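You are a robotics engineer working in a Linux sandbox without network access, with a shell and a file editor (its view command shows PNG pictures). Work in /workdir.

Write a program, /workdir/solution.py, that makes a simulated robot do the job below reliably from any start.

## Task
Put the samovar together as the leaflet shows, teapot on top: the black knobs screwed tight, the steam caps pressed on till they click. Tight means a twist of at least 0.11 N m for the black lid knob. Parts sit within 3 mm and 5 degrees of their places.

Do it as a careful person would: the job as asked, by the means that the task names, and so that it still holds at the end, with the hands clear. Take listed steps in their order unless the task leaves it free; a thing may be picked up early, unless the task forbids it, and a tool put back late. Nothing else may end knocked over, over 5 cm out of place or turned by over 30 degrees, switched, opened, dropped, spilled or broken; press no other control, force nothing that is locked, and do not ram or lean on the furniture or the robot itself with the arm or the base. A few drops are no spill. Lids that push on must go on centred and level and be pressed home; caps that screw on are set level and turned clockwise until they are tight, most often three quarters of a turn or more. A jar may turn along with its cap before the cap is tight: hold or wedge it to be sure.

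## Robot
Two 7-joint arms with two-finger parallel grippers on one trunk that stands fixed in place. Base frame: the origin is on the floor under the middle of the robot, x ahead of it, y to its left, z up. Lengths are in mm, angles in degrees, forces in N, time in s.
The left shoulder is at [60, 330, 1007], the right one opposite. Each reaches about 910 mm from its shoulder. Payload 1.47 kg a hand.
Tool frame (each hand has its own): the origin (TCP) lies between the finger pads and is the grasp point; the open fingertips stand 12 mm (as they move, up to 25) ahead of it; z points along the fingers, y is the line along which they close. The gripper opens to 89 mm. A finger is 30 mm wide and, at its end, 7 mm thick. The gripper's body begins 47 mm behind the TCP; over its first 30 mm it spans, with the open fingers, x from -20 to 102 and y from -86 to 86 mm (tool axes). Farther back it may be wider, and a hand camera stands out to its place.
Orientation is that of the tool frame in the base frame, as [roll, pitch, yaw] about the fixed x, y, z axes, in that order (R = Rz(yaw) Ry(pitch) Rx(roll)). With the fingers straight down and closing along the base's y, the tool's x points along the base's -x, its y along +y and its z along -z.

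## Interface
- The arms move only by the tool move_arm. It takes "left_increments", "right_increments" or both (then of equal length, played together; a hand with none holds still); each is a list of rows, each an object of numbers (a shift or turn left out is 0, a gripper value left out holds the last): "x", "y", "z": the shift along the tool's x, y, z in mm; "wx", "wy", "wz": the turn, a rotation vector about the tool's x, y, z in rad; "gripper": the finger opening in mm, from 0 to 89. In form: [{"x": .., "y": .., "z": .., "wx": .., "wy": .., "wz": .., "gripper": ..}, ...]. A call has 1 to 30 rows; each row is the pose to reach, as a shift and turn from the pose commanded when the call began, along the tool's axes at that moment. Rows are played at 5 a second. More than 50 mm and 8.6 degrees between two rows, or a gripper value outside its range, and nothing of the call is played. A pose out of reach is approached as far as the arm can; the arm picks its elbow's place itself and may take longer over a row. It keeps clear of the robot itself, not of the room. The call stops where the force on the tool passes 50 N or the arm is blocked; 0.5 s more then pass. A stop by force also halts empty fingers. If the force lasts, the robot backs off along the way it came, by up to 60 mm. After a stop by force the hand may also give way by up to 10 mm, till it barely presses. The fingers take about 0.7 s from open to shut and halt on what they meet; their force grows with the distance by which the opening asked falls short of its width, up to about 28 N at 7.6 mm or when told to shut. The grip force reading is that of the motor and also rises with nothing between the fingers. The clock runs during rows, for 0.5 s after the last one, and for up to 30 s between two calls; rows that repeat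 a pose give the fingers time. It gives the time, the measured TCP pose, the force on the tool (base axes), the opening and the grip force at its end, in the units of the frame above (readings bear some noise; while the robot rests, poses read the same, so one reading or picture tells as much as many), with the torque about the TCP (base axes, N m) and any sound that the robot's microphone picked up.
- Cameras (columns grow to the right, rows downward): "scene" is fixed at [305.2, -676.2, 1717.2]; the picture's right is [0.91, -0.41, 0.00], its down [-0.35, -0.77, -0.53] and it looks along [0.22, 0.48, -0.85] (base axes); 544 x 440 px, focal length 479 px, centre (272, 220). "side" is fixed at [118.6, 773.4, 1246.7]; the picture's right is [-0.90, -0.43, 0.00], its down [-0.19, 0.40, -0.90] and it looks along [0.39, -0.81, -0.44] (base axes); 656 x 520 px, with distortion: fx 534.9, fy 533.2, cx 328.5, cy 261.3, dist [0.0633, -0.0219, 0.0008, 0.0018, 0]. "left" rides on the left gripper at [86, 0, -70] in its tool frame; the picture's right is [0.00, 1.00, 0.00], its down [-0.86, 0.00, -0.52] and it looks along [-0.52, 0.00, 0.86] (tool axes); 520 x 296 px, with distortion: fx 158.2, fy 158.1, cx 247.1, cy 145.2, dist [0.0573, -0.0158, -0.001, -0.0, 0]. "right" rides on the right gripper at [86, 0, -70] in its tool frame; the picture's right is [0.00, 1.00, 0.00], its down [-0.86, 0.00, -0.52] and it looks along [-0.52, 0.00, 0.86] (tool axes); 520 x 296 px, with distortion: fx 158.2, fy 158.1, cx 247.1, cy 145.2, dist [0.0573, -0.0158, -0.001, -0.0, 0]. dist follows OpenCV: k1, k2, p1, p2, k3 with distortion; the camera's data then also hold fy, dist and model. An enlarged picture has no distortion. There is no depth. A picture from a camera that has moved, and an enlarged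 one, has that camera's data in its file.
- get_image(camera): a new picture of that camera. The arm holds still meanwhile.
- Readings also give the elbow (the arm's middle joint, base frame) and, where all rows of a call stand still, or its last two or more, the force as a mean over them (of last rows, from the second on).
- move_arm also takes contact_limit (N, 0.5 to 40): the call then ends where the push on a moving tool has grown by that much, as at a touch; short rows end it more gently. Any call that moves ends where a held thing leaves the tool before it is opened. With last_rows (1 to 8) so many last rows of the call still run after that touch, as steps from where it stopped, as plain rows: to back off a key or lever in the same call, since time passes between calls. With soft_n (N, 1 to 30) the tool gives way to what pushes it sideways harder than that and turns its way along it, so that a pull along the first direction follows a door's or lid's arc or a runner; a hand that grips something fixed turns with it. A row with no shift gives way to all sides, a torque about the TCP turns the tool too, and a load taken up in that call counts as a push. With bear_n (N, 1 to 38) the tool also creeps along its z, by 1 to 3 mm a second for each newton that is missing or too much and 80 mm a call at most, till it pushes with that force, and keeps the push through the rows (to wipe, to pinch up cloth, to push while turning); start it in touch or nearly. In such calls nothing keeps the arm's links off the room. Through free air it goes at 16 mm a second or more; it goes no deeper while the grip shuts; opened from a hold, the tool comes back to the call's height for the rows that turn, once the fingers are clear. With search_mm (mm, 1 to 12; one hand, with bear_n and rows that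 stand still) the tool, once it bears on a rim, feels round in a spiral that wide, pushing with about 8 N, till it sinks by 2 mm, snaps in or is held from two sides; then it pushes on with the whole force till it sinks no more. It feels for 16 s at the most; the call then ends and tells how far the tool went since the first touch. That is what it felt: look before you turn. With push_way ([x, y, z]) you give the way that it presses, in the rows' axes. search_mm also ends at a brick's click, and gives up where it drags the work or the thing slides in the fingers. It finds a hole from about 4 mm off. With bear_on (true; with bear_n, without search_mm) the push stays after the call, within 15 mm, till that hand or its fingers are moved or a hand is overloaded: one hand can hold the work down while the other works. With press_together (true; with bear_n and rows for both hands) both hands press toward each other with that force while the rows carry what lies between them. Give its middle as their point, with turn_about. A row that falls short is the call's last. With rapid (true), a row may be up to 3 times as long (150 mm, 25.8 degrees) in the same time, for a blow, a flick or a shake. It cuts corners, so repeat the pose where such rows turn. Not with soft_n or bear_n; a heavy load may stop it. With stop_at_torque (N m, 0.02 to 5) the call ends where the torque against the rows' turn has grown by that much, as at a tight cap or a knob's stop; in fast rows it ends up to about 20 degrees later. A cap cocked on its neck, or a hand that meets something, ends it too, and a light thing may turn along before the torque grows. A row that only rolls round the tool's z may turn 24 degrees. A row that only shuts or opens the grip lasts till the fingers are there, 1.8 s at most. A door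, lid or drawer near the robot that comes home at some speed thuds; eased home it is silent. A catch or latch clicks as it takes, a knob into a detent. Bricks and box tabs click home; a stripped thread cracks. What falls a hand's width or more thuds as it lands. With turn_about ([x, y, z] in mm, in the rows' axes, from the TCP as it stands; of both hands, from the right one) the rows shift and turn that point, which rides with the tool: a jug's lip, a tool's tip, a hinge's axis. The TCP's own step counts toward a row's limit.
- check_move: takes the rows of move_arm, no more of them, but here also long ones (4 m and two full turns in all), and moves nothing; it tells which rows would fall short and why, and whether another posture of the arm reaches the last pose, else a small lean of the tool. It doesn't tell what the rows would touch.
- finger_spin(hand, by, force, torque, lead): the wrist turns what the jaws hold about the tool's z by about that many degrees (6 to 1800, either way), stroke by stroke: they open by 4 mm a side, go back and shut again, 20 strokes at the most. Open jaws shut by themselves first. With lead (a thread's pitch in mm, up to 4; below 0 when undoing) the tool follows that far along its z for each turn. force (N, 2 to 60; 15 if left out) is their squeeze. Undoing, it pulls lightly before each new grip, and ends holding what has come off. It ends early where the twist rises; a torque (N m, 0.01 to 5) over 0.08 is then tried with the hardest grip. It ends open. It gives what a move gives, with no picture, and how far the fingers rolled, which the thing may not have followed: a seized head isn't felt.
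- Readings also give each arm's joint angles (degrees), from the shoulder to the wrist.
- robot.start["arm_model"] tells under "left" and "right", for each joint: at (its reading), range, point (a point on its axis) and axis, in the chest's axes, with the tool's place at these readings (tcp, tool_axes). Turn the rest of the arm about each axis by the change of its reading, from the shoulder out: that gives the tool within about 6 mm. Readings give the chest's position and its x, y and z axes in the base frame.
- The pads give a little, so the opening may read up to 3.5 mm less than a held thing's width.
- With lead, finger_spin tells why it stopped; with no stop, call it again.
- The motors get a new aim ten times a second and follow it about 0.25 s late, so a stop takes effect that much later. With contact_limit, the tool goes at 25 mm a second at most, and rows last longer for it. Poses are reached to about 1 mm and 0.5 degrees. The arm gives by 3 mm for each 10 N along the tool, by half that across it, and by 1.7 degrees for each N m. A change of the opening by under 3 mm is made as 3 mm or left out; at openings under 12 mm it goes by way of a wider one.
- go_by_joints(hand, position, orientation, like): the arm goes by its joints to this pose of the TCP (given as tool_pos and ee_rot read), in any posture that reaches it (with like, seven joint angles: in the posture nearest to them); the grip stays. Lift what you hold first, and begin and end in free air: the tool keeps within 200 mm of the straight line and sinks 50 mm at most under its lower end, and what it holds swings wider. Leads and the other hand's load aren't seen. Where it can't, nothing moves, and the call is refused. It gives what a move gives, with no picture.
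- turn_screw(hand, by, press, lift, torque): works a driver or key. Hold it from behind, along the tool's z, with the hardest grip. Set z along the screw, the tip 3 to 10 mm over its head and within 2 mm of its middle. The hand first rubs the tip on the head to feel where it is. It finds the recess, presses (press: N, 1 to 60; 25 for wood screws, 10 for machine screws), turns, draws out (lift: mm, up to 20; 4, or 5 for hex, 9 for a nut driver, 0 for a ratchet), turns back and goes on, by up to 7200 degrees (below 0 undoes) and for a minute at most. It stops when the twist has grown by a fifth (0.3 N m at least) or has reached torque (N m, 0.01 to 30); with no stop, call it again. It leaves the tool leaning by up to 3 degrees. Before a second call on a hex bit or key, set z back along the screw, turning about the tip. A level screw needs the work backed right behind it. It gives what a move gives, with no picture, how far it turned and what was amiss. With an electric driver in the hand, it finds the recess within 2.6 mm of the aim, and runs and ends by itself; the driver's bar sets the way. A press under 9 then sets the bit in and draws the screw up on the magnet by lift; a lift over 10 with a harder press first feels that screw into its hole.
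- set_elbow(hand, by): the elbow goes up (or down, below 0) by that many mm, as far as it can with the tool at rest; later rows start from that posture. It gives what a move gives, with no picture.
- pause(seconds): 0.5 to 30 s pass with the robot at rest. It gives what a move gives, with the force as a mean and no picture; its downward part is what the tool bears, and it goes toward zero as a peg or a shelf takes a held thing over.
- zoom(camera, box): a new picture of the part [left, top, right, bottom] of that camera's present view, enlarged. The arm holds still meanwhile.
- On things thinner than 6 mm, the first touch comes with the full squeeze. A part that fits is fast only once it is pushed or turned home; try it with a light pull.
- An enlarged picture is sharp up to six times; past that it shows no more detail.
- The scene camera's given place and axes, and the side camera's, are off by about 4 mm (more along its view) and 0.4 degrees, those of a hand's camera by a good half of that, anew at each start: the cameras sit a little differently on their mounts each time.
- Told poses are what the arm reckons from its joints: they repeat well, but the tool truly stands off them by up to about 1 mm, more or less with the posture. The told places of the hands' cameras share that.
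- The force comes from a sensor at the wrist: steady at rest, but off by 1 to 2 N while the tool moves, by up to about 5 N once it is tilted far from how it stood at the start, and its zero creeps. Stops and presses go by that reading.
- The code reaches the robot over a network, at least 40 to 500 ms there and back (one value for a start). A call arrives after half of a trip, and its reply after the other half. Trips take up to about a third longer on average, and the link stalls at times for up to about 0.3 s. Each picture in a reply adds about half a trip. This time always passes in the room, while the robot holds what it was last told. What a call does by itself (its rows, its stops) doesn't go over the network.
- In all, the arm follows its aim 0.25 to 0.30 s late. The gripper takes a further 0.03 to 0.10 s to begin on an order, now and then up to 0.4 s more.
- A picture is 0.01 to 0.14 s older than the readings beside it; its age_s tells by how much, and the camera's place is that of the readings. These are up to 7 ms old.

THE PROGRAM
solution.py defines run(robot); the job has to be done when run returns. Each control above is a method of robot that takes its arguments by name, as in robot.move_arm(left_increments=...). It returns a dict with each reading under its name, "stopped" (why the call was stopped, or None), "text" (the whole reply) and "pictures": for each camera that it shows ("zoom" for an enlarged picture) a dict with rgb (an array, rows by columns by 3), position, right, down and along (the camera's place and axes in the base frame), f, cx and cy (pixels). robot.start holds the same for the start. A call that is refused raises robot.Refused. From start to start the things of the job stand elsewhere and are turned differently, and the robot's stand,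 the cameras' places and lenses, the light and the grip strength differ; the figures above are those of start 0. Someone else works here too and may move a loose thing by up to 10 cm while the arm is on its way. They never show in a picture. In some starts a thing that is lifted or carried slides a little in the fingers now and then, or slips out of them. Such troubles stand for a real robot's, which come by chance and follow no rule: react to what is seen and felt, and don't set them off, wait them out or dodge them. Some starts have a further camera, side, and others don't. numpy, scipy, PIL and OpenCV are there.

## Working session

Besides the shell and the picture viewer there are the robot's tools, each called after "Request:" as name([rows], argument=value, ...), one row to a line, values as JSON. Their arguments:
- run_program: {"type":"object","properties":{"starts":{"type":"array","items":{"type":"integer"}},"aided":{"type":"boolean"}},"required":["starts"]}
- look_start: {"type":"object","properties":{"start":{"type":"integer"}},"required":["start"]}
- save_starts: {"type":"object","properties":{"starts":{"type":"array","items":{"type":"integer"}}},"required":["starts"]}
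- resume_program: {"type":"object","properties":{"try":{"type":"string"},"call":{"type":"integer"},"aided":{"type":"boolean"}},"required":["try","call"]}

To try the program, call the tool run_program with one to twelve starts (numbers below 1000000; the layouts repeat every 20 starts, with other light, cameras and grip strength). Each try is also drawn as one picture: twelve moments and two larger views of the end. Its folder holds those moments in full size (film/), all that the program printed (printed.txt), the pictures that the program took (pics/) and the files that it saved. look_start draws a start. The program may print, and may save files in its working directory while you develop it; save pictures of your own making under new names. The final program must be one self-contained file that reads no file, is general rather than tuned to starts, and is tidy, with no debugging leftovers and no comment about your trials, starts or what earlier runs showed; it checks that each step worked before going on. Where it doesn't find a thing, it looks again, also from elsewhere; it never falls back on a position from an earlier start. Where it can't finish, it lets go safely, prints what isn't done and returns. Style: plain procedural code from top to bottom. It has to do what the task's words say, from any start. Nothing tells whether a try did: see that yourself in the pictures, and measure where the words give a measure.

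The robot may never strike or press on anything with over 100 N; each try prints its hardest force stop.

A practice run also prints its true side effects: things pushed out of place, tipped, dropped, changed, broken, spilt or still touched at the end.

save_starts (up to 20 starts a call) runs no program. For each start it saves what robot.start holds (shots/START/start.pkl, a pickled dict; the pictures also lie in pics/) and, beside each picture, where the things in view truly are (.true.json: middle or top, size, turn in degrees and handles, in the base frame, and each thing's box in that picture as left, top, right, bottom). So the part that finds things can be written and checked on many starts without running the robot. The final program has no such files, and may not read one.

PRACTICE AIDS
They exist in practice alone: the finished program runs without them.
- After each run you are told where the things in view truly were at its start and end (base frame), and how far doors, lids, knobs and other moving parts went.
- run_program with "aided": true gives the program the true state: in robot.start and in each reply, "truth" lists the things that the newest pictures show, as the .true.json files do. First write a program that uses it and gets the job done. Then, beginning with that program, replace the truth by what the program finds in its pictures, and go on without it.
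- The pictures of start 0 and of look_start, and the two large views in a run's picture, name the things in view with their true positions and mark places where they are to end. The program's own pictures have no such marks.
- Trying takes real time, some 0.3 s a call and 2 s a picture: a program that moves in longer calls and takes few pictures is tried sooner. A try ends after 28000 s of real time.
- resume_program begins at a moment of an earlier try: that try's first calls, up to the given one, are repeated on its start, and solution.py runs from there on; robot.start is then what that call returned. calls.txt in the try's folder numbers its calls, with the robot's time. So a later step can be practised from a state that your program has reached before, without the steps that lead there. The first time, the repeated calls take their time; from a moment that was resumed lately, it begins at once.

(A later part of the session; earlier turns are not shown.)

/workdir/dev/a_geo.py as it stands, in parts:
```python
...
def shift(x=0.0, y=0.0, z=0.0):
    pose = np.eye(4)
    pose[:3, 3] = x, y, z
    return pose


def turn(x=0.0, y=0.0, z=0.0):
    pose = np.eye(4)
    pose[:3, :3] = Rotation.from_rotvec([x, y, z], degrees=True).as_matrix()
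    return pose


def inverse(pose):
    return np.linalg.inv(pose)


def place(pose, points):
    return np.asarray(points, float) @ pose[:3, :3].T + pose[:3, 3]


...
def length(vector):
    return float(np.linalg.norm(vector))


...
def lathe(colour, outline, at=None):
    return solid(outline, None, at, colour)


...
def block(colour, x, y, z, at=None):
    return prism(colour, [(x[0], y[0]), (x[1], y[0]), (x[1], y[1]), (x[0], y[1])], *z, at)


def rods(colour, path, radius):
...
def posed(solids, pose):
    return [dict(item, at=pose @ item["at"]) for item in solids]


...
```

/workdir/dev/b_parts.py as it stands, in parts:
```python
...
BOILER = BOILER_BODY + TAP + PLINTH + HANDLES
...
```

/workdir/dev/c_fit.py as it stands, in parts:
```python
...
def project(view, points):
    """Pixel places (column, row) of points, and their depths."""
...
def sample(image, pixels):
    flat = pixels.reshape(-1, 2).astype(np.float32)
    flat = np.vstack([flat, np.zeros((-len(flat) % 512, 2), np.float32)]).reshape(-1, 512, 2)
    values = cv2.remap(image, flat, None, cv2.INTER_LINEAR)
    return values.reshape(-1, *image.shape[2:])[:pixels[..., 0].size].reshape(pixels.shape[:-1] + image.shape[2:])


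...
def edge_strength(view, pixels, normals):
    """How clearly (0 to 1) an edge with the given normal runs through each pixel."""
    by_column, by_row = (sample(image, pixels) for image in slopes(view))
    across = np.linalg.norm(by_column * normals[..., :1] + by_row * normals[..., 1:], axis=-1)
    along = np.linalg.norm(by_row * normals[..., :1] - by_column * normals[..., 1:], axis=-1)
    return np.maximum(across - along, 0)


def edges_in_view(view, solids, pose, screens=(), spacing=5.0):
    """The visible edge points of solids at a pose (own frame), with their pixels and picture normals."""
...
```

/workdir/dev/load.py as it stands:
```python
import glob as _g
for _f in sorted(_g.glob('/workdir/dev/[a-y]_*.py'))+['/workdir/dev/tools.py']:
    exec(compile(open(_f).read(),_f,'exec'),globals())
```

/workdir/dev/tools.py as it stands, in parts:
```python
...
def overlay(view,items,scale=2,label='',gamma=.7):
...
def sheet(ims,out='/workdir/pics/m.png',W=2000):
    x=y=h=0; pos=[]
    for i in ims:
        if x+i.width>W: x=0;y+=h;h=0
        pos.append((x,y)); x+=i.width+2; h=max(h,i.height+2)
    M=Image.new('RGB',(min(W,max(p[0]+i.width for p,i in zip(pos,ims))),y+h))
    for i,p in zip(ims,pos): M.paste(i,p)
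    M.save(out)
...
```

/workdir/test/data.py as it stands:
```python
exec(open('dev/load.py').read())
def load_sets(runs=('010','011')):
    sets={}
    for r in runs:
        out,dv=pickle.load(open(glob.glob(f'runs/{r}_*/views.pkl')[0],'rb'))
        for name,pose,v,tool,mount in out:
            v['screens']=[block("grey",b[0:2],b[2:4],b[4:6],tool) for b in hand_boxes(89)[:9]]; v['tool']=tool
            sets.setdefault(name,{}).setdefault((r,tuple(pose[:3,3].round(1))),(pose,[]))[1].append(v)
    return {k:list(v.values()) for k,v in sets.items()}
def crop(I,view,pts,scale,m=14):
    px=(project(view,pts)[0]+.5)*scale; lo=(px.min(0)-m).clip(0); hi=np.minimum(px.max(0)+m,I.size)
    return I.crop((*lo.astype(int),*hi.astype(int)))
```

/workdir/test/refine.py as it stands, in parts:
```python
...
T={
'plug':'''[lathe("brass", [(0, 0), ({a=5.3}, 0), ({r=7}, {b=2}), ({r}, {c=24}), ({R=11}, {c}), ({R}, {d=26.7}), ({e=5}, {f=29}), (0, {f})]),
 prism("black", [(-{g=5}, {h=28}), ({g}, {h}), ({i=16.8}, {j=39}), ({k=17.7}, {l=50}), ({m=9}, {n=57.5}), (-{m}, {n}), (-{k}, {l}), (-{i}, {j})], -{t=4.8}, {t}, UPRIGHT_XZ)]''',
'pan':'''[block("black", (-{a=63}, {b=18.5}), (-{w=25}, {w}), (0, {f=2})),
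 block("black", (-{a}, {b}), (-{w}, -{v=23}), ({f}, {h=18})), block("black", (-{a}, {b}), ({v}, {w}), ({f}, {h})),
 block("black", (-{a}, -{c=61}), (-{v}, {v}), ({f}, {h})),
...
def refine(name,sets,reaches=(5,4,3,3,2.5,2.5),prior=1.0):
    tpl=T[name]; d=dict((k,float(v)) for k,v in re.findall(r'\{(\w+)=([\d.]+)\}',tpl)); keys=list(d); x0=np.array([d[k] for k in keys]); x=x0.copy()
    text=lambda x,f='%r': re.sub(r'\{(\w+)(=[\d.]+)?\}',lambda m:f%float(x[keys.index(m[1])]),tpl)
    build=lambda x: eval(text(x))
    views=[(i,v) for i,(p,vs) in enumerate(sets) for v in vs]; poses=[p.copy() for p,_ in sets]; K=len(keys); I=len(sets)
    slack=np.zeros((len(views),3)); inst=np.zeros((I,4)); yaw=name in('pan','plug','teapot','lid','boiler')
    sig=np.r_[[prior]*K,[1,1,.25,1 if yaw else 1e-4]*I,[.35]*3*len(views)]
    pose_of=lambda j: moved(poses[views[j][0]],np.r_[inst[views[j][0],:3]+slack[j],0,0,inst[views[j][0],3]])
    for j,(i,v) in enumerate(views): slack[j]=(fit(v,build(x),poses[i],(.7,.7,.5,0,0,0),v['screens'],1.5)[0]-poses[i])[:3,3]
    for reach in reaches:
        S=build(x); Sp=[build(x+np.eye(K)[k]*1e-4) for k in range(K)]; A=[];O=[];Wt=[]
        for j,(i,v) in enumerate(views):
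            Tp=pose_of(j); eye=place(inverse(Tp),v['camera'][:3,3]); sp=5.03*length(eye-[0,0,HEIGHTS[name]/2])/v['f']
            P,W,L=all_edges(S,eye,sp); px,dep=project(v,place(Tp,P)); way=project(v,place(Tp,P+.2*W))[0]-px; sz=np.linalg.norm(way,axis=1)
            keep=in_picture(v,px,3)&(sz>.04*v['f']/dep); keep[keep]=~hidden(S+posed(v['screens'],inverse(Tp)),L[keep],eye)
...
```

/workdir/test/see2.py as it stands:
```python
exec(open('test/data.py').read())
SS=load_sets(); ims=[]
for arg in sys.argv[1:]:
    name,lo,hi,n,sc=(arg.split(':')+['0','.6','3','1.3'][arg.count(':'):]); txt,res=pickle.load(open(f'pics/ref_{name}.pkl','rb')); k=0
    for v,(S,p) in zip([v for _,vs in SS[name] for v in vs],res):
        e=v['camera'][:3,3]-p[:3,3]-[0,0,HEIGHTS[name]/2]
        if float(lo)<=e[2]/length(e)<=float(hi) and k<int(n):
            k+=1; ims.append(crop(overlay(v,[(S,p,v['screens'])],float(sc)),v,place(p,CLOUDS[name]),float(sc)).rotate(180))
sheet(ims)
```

```bash
cd /workdir && python - <<'E'
import pickle,glob
for f in sorted(glob.glob('pics/ref_*.pkl')): print(f, pickle.load(open(f,'rb'))[0])
E
export OMP_NUM_THREADS=1; python - <<'E'
exec(open('test/data.py').read())
SS=load_sets(); print({k:[len(v[1]) for v in vs] for k,vs in SS.items()})
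ims=[]
for p,vs in SS['boiler'][:1]:
    for v in vs:
        ims.append(overlay(v,[(BOILER,p,v['screens'])],0.9))
sheet(ims[:20],W=1900)
E
```

```text
pics/ref_basket.pkl [lathe("black", [(0, 0), (15.8, 0), (18.6, 3), (18.6, 100.2), (21.4, 100.2), (21.4, 112.2), (16.8, 112.2), (16.8, 3), (0, 3)])]
pics/ref_cap.pkl [lathe("copper", [(0, 0), (8, 0), (8, 11.7), (3.7, 14.8), (0, 14.8)])]
pics/ref_crown.pkl [lathe("brass", [(22.3, 0), (25.9, 0), (25.9, 27.8), (35.7, 35.6), (42.5, 49.9), (38.9, 49.9), (30.9, 40.9), (30.9, 36), (22.3, 36)])]
pics/ref_knob.pkl [lathe("black", [(0, 0), (6.9, 0), (6.9, 10.8), (11.5, 13.8), (11.5, 23.7), (8, 26.8), (0, 26.8)])]
pics/ref_lid.pkl [lathe("brass", [(57, 0), (57.4, 0), (57.4, 7), (65.9, 7), (65.9, 9), (48, 10.5), (26.9, 11), (25.9, 30), (22.3, 30), (22.3, 8.3), (57, 6)]),
 *[lathe("steel", [(0, 10), (3, 10), (3, 19.8), (1.9, 21.2), (0, 21.2)], shift(0,k*47.9)) for k in (1,-1)],
 *[lathe("brass", [(0, 10), (4, 10), (4, 17.9), (2.9, 19.1), (0, 19.1)], shift(k*48)) for k in (1,-1)]]
pics/ref_pan.pkl [block("black", (-63.8, 18.4), (-25.3, 25.3), (0, 2.1)),
 block("black", (-63.8, 18.4), (-25.3, -23.4), (2.1, 18.2)), block("black", (-63.8, 18.4), (23.4, 25.3), (2.1, 18.2)),
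 block("black", (-63.8, -61.2), (-23.4, 23.4), (2.1, 18.2)),
 block("brass", (18.4, 21.2), (-29.8, 29.8), (0, 18.7)),
 *rods("brass", [(21.2, 0, 9.6), (43.4, 0, 9.6)], 3.7),
 lathe("black", [(0, 43.4), (5.8, 43.4), (8.2, 46.6), (8.2, 61.4), (5.6, 64.3), (0, 64.3)], shift(z=9.6) @ ALONG_X)]
pics/ref_plug.pkl [lathe("brass", [(0, 0), (5.6, 0), (6.9, 1.3), (6.9, 23.9), (11, 23.9), (11, 26.8), (5, 29), (0, 29)]),
 prism("black", [(-4.5, 28.6), (4.5, 28.6), (16.6, 37.6), (18, 49.8), (9, 57.8), (-9, 57.8), (-18, 49.8), (-16.6, 37.6)], -4.9, 4.9, UPRIGHT_XZ)]
pics/ref_strainer.pkl [lathe("steel", [(0, 0), (18.9, 0), (23.2, 4.9), (23.2, 33.9), (26.5, 33.9), (26.5, 43.8), (21.8, 43.8), (20.8, 5.1), (0, 2)])]
pics/ref_teapot lid.pkl [lathe("green", [(0, 0), (19.2, 0), (20.5, 6.8), (26.4, 6.8), (26.4, 8.8), (18, 11), (5.1, 13.5), (0, 13.5)]),
 lathe("black", [(0, 13.5), (5.1, 13.5), (7.9, 17.7), (7.9, 26.7), (5, 29.7), (0, 29.7)])]
pics/ref_teapot.pkl [lathe("green", [(0, 0), (28.6, 0), (28.6, 6.2), (38.4, 15.6), (41.1, 29.6), (39.7, 40.5), (27.5, 52.9), (27.5, 62.9), (25.2, 62.9), (24.5, 50), (36, 42), (39, 30), (26, 5), (0, 5)]),
 *rods("green", [(38, 0, 24.1), (54.4, 0, 30.2), (59.9, 0, 47.5), (69.7, 0, 60.2)], 4.2),
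 *rods("green", [(-31, 0, 50), (-51.9, 0, 55), (-62.8, 0, 45.4), (-59.4, 0, 30.7), (-40, 0, 20.7)], 4)]
pics/ref_tube.pkl [lathe("copper", [(20.6, 0), (21.8, 0), (21.8, 144.9), (20.6, 144.9)])]
{'pan': [8, 6], 'plug': [8, 6], 'teapot': [6, 6], 'strainer': [8, 8], 'teapot lid': [6, 6], 'boiler': [14, 9, 13, 9], 'tube': [8, 6], 'basket': [7, 5], 'lid': [8, 8], 'crown': [7, 6], 'knob': [3, 3], 'cap': [2, 7]}
```

View /workdir/start0/pics/000_scene.png

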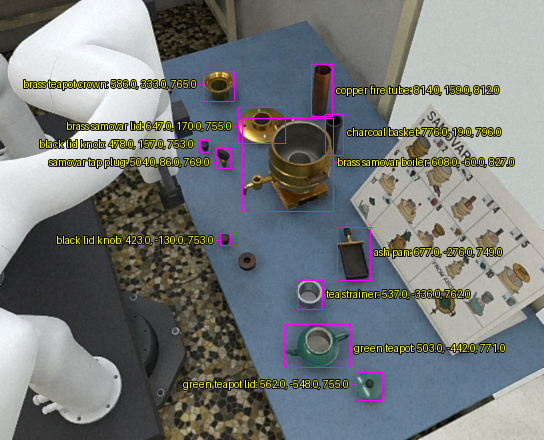

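View /workdir/pics/m.png

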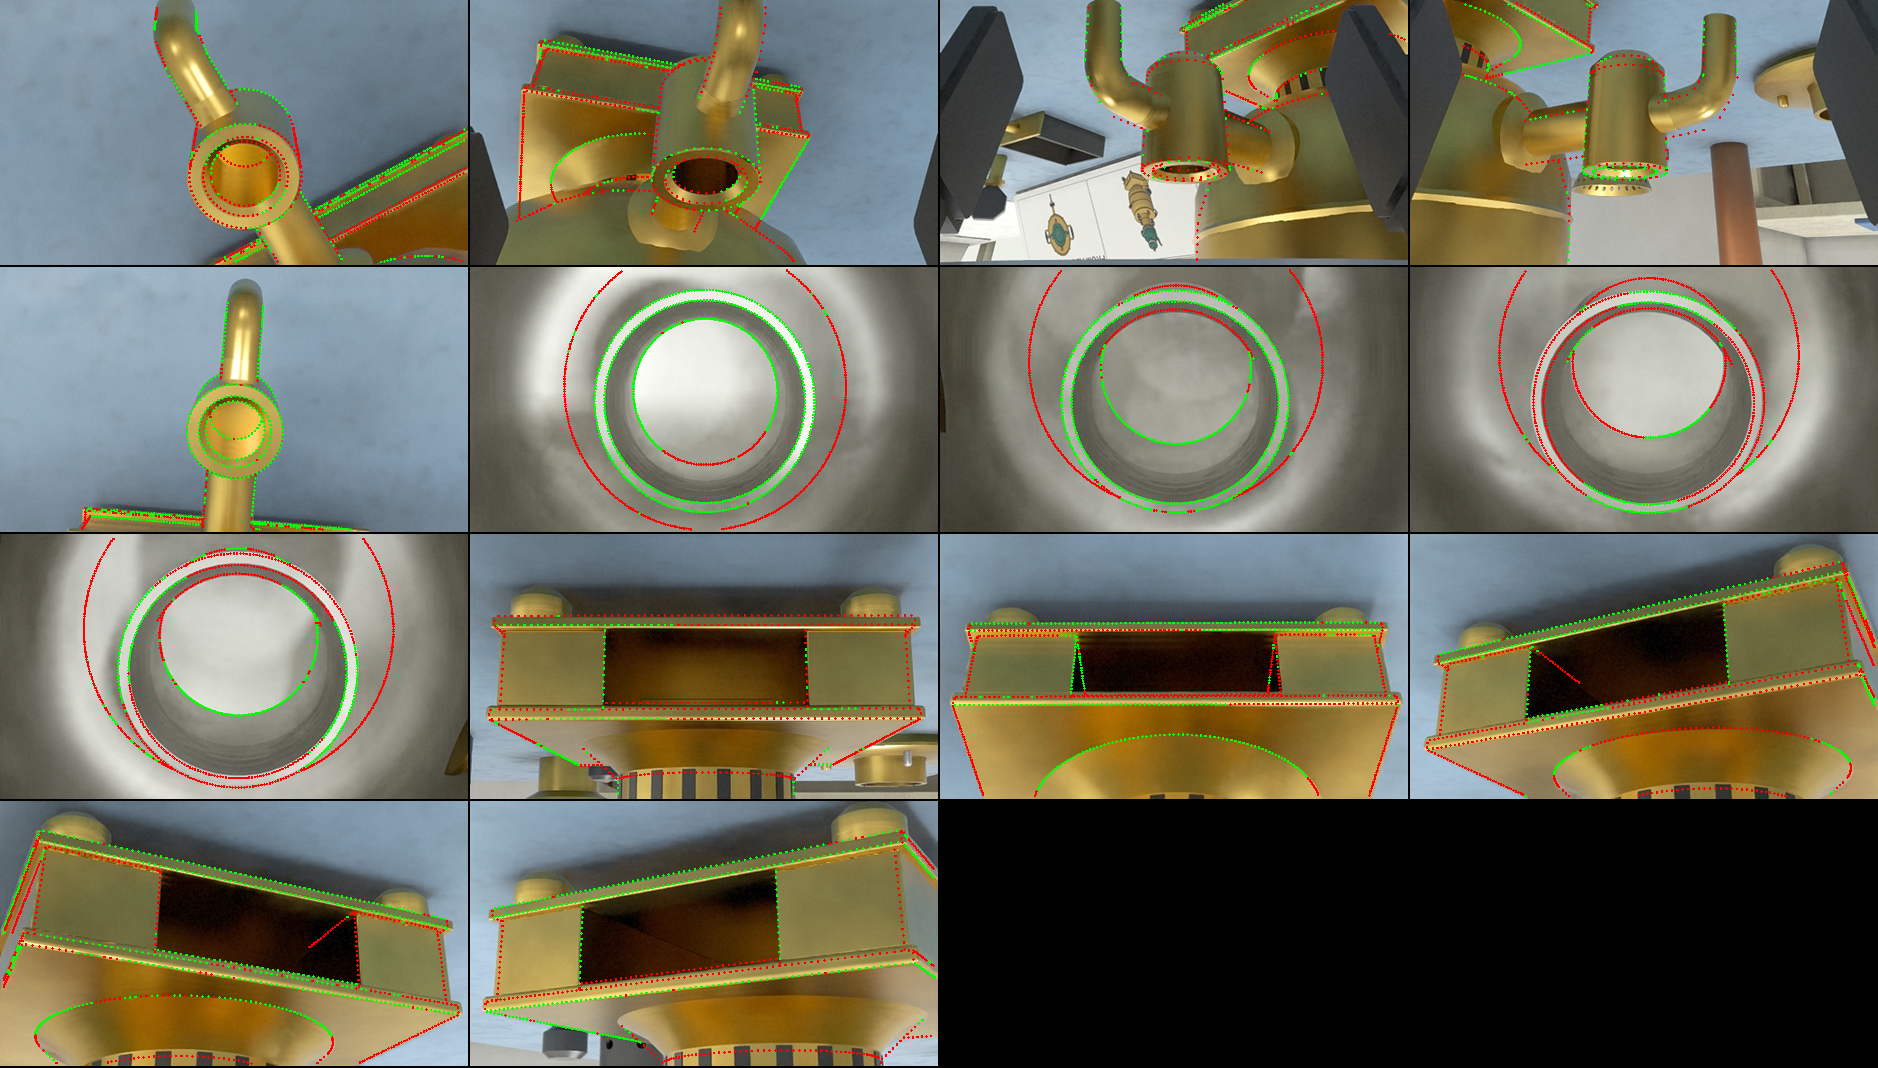

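```bash
cd /workdir && cat > test/templates.py <<'E'
T['boiler']='''[lathe("brass", [(0, {pt=36}), ({n0=41.5}, {pt}), ({n1=29}, {n2=45}), ({n1}, {n3=58}), (48, 65), ({b1=62}, 79), ({b2=70.5}, 99), ({b3=72}, 120),
 ({b4=70.5}, 145), ({b5=63.8}, 171), ({R=65}, {r1=172}), ({R}, 175), ({r=61.3}, 175), ({r2=60.4}, 172), (67, 145), (67, 99), (59, 81), (44, 70), ({s0=25.5}, 70), ({s0}, 100), ({s1=28.4}, {sh=110}), ({s2=25.9}, {sh}), ({s3=22.7}, {s4=100}), ({s3}, {sf=70}), (0, {sf})]),
 lathe("brass", [(0, {t0=67}), ({t1=9}, {t0}), ({t2=11.9}, {t3=71}), ({t2}, {th=100}), ({t4=9}, {th}), ({t5=7.4}, {t6=98}), ({t5}, {t7=74}), (0, {t7})], shift(-{tx=107.8})),
 *rods("brass", [(-74, 0, {p0=87}), (-97, 0, {p0})], {pr=7}),
 *rods("brass", [(-119, 0, {q0=84}), (-{q1=131}, 0, {q2=83}), (-{q3=138}, 0, {q4=77}), (-{q5=140}, 0, {q6=61})], {qr=4.8}),
 block("brass", (-{w=54}, {w}), (-{w}, {w}), ({z3=32.5}, {pt})),
 block("brass", (-{w}, {w}), (-{w}, {w}), ({z0=9}, {z1=12})),
 block("brass", (-{v=52}, -{u=26}), (-{v}, {v}), ({z1}, {z3})),
 block("brass", ({u}, {v}), (-{v}, {v}), ({z1}, {z3})),
 *[item for side in (1, -1) for item in rods("brown", [(-{hl=21}, side * {hy=90}, {hz=149}), ({hl}, side * {hy}, {hz})], {hr=7})]]'''
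T['teapot']='''[lathe("green", [(0, 0), ({a=28.6}, 0), ({a}, {b=6.2}), ({c=37.5}, {d=14.6}), ({R=41.3}, {e=25}), ({R2=41}, {e2=36}), ({f=36.5}, {g=45}), ({n=27.5}, {i=53}), ({n}, {h=63}), ({m=25.2}, {h}), ({m}, 5), (0, 5)]),
 *rods("green", [(39, 0, {s0=24}), ({s1=54}, 0, {s2=30}), ({s3=60}, 0, {s4=45}), ({s5=68}, 0, {s6=57})], {sr=4.5}),
 *rods("green", [(-36, 0, {h0=44}), (-{h1=52}, 0, {h2=46}), (-{h3=63}, 0, {h4=38}), (-{h5=60}, 0, {h6=25}), (-38, 0, {h7=17})], {hr=4})]'''
E
export OMP_NUM_THREADS=1; (python test/refine.py boiler > /tmp/b.txt &  python test/refine.py teapot > /tmp/t.txt; wait); cat /tmp/b.txt /tmp/t.txt; python test/see2.py teapot:0:1:12:1.2
```

```text
boiler views 45 share 0.75 slack rms [0.22 0.19 0.21] inst [[-0.1, -0.3, 0.1, -0.1], [-0.0, 0.0, 0.2, -0.1], [0.1, -0.1, 0.1, -0.1], [-0.2, -0.2, 0.2, -0.1]]
   pt=36.51 n0=41.88 n1=29.04 n2=45.49 n3=58.48? b1=62.50? b2=71.30 b3=72.10? b4=70.50? b5=63.80? R=65.00? r1=172.00? r=61.30? r2=60.40? s0=24.25 s1=28.48 sh=109.61 s2=25.87 s3=22.40 s4=103.06? sf=69.85? t0=67.54? t1=8.00? t2=11.91 t3=71.45 th=99.41 t4=8.94 t5=7.35 t6=97.77 t7=75.24? tx=107.92 p0=85.46 pr=6.90 q0=85.53 q1=132.99? q2=84.50 q3=138.62 q4=78.31? q5=140.98 q6=61.13? qr=4.91 w=54.29 z3=32.59 z0=9.49 z1=12.60 v=52.75 u=25.88 hl=21.00? hy=90.00? hz=149.00? hr=7.00?
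teapot views 12 share 0.70 slack rms [0.14 0.14 0.1 ] inst [[-0.1, 0.5, 0.1, -0.3], [-0.2, -0.2, 0.0, 0.3]]
   a=28.73 b=6.19 c=37.96 d=14.81? R=41.79 e=26.06? R2=40.41 e2=36.47? f=36.19? g=44.91? n=27.45 i=52.90 h=62.82 m=25.23 s0=23.60? s1=53.69? s2=29.42? s3=59.26? s4=45.31? s5=68.00? s6=57.00? sr=4.59 h0=44.16? h1=52.05? h2=46.10? h3=62.99? h4=38.01? h5=60.28? h6=24.96? h7=16.83? hr=3.87
```

View /workdir/pics/m.png

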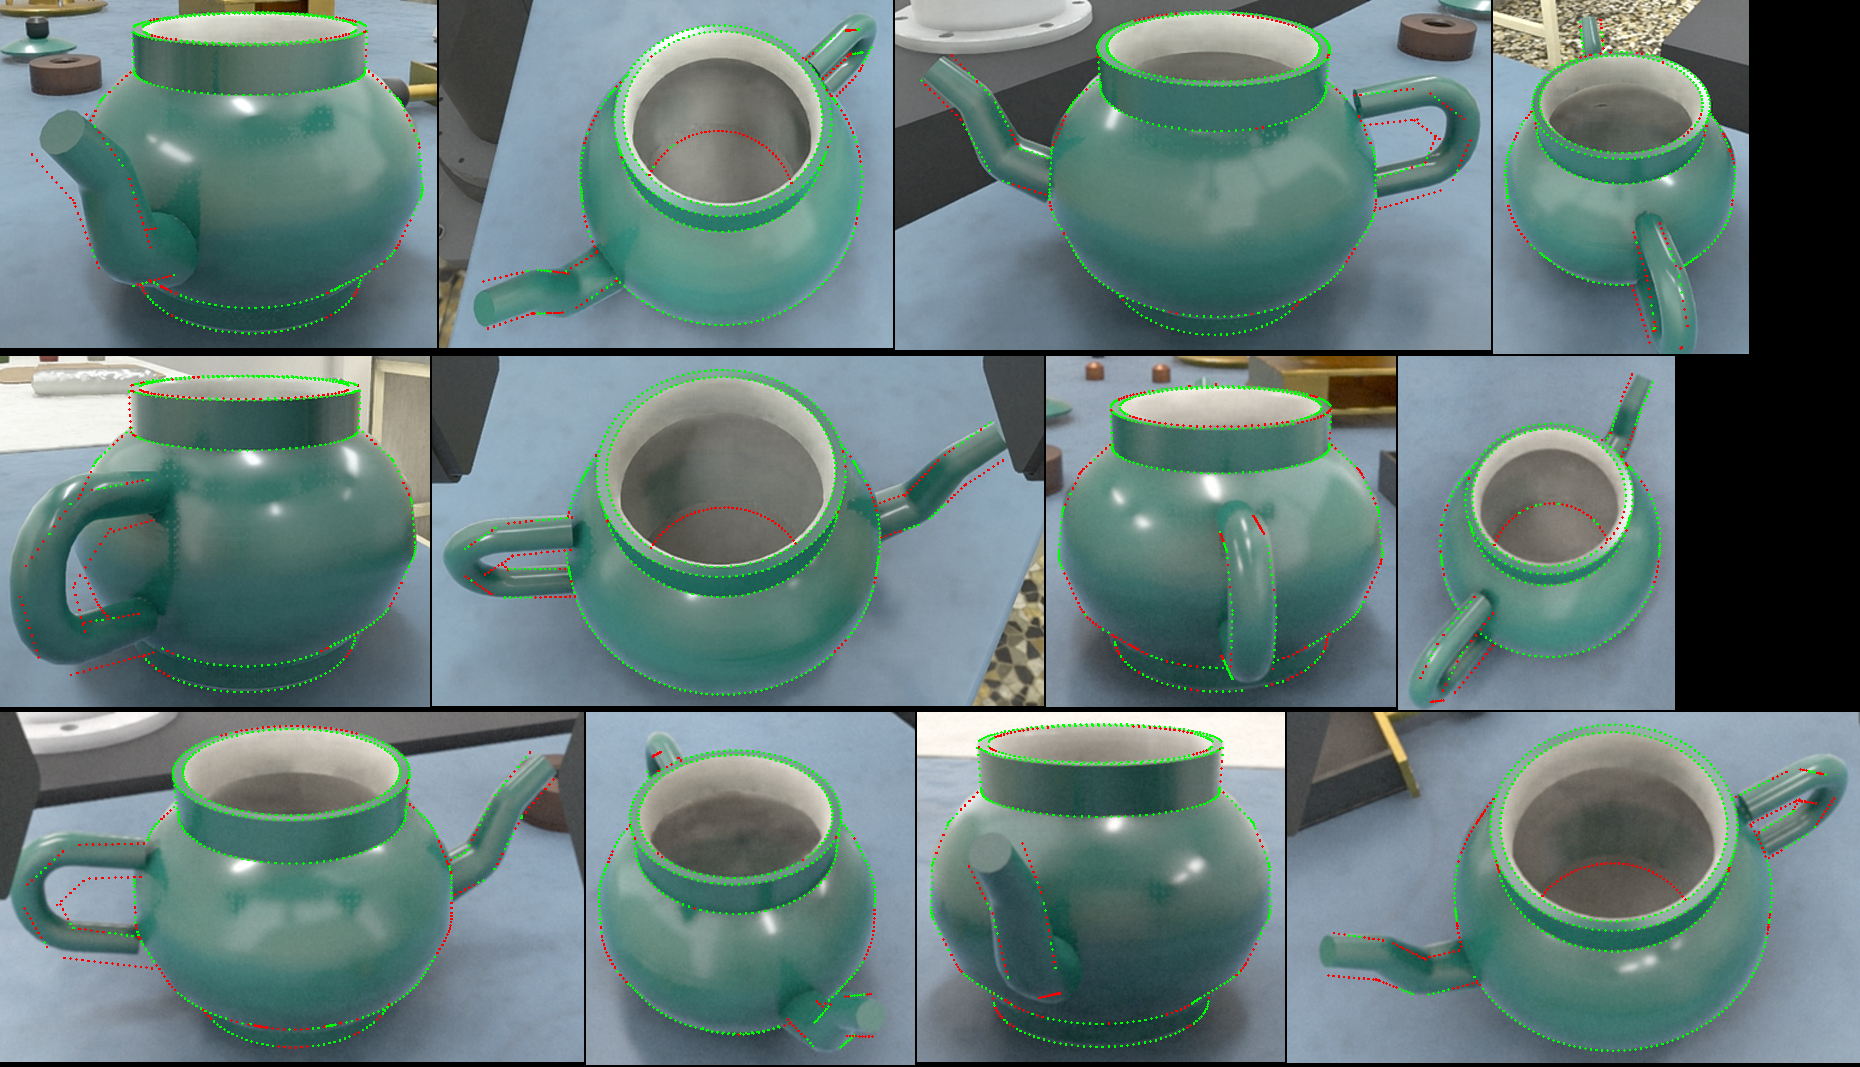

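```bash
cd /workdir && export OMP_NUM_THREADS=1; python - <<'E'
exec(open('test/data.py').read())
SS=load_sets(); txt,res=pickle.load(open('pics/ref_teapot.pkl','rb')); S=res[0][0]; ims=[]; k=0
for p0,vs in SS['teapot']:
    ps=[res[k+i][1] for i in range(len(vs))]; k+=len(vs); sc=[]
    for yaw in np.arange(-8,8.1,1):
        s=0
        for v,p in zip(vs,ps):
            if abs(place(inverse(p),v['camera'][:3,3])[1])>70: continue
            pts,px,n=edges_in_view(v,S[1:],p@turn(z=yaw),posed(S[:1],p)); e=edge_strength(v,px,n); s+=(e/(e+6)).mean()
        sc.append(s)
    print(np.round(sc,2)); yaw=np.arange(-8,8.1,1)[np.argmax(sc)]; print(yaw)
    for v,p in zip(vs,ps):
        p=p@turn(z=yaw); e=place(inverse(p),v['camera'][:3,3]); print(e)
        if abs(e[1])>.6*length(e-[0,0,30]):
            X,Z=np.meshgrid(np.arange(-80,80,1/6),np.arange(70,-5,-1/6)); im=sample(v['rgb'],project(v,place(p,np.stack([X,0*X,Z],-1)))[0])
            I=Image.fromarray(im); D=ImageDraw.Draw(I,'RGBA')
            for a in range(-80,80,10): D.line([(a+80)*6,0,(a+80)*6,500],fill=(255,255,0,70)); D.text(((a+80)*6+1,438),str(a))
            for a in range(0,70,10): D.line([0,(70-a)*6,1000,(70-a)*6],fill=(255,255,0,70)); D.text((1,(70-a)*6),str(a))
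            ims.append(I)
sheet(ims)
E
```

```text
[0.9  0.84 0.95 0.87 0.86 0.87 0.93 1.09 1.25 1.48 1.5  1.18 0.93 0.8  0.74 0.82 0.86]
2.0
[131.4   51.35  82.31]
[ 52.68  51.68 186.89]
[ 10.43 126.92 104.89]
[-96.22  24.44 135.19]
[-119.34  -61.89   76.86]
[-15.58 -82.88 179.8 ]
[0.83 0.72 0.52 0.62 0.63 0.8  1.04 1.28 1.51 1.09 0.91 0.65 0.55 0.6  0.51 0.54 0.64]
0.0
[-176.1    16.45   97.34]
[-63.36 -47.04 205.58]
[ -41.63 -159.94  128.69]
[125.06 -58.1  167.68]
[180.41  45.68  91.01]
[ 43.57  85.63 198.22]
```

View /workdir/pics/m.png

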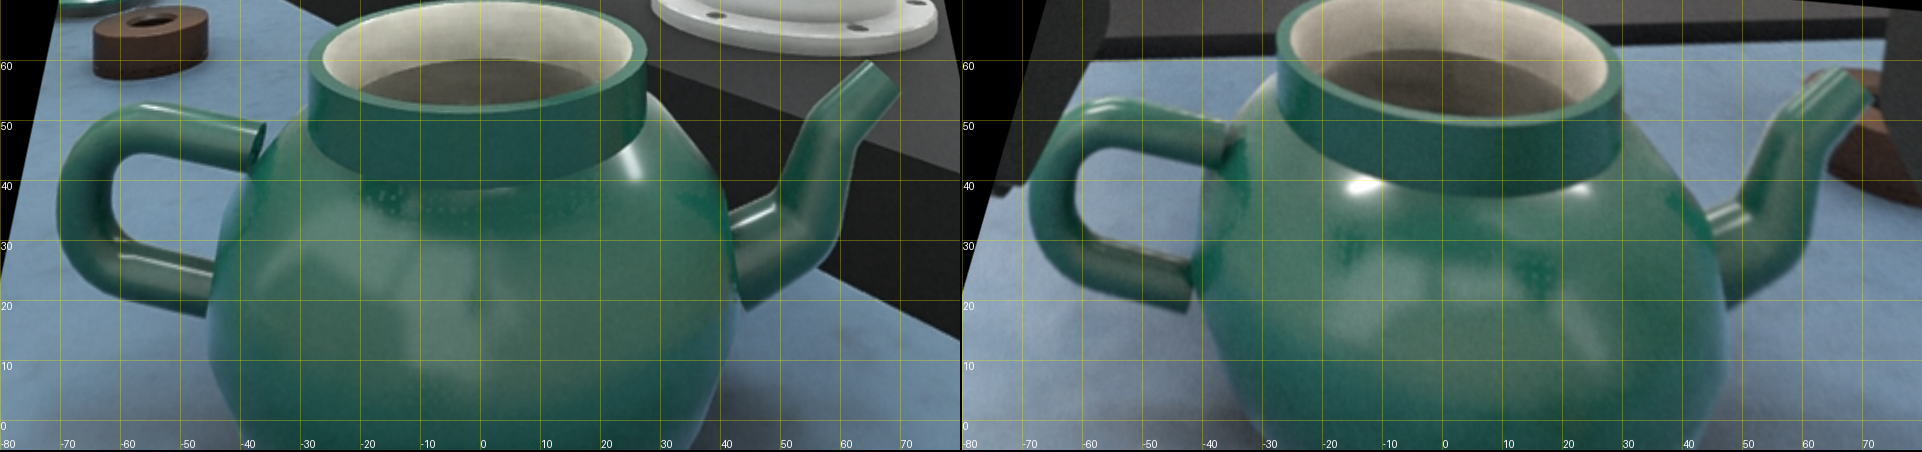

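```bash
cd /workdir && export OMP_NUM_THREADS=1; cat >> test/templates.py <<'E'
T['teapot']='''[lathe("green", [(0, 0), ({a=28.6}, 0), ({a}, {b=6.2}), ({c=36.5}, {d=13.3}), ({R=41.3}, {e=23}), ({R2=41.5}, {e2=33}), ({f=37}, {g=44}), ({n=27.5}, {i=53}), ({n}, {h=63}), ({m=25.2}, {h}), ({m}, {j=53}), (36,42), (38,26), (25, 5), (0, 5)]),
 *rods("green", [(42, 0, {s0=25}), ({s1=54}, 0, {s2=32.5})], {r1=5.6}), *rods("green", [({s1}, 0, {s2}), ({s3=58.5}, 0, {s4=47})], {r2=4.6}), *rods("green", [({s3}, 0, {s4}), ({s5=67.5}, 0, {s6=57})], {sr=3.8}),
 *rods("green", [(-36, 0, {h0=45.5}), (-{h1=56}, 0, {h2=49}), (-{k1=63}, 0, {k2=45}), (-{h3=65.5}, 0, {h4=37}), (-{k3=64.3}, 0, {k4=29}), (-{h5=59}, 0, {h6=25}), (-43, 0, {h7=21.5})], {hr=3.8})]'''
E
sed -i 's/\[1,1,.25,1 if yaw else 1e-4\]/[1,1,.25,3 if yaw else 1e-4]/' test/refine.py; python test/refine.py teapot; python test/see2.py teapot:0:1:12:1.0; python -c "
import pickle
for n in ('teapot','boiler'): print(pickle.load(open(f'pics/ref_{n}.pkl','rb'))[0])"
```

```text
teapot views 12 share 0.69 slack rms [0.13 0.13 0.13] inst [[-0.1, 0.5, 0.1, 0.4], [-0.2, -0.2, 0.1, -0.2]]
   a=28.80 b=6.18 c=37.61? d=14.19? R=40.89 e=22.81? R2=40.78 e2=33.75? f=37.00? g=43.84? n=27.46 i=52.83 h=62.76 m=25.24 j=53.00 s0=25.05? s1=54.24? s2=32.66? r1=5.96 s3=58.58? s4=47.11? r2=4.89 s5=67.55? s6=56.95? sr=3.72 h0=45.64 h1=55.90? h2=49.70 k1=63.54? k2=45.15? h3=65.53 h4=36.97? k3=63.73? k4=29.58? h5=58.56? h6=25.92? h7=22.02? hr=3.81
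[lathe("green", [(0, 0), (28.8, 0), (28.8, 6.2), (37.6, 14.2), (40.9, 22.8), (40.8, 33.7), (37, 43.8), (27.5, 52.8), (27.5, 62.8), (25.2, 62.8), (25.2, 53), (36,42), (38,26), (25, 5), (0, 5)]),
 *rods("green", [(42, 0, 25), (54.2, 0, 32.7)], 6), *rods("green", [(54.2, 0, 32.7), (58.6, 0, 47.1)], 4.9), *rods("green", [(58.6, 0, 47.1), (67.6, 0, 57)], 3.7),
 *rods("green", [(-36, 0, 45.6), (-55.9, 0, 49.7), (-63.5, 0, 45.2), (-65.5, 0, 37), (-63.7, 0, 29.6), (-58.6, 0, 25.9), (-43, 0, 22)], 3.8)]
[lathe("brass", [(0, 36.5), (41.9, 36.5), (29, 45.5), (29, 58.5), (48, 65), (62.5, 79), (71.3, 99), (72.1, 120),
 (70.5, 145), (63.8, 171), (65, 172), (65, 175), (61.3, 175), (60.4, 172), (67, 145), (67, 99), (59, 81), (44, 70), (24.2, 70), (24.2, 100), (28.5, 109.6), (25.9, 109.6), (22.4, 103.1), (22.4, 69.8), (0, 69.8)]),
 lathe("brass", [(0, 67.5), (8, 67.5), (11.9, 71.4), (11.9, 99.4), (8.9, 99.4), (7.3, 97.8), (7.3, 75.2), (0, 75.2)], shift(-107.9)),
 *rods("brass", [(-74, 0, 85.5), (-97, 0, 85.5)], 6.9),
 *rods("brass", [(-119, 0, 85.5), (-133, 0, 84.5), (-138.6, 0, 78.3), (-141, 0, 61.1)], 4.9),
 block("brass", (-54.3, 54.3), (-54.3, 54.3), (32.6, 36.5)),
 block("brass", (-54.3, 54.3), (-54.3, 54.3), (9.5, 12.6)),
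 block("brass", (-52.8, -25.9), (-52.8, 52.8), (12.6, 32.6)),
 block("brass", (25.9, 52.8), (-52.8, 52.8), (12.6, 32.6)),
 *[item for side in (1, -1) for item in rods("brown", [(-21, side * 90, 149), (21, side * 90, 149)], 7)]]
```

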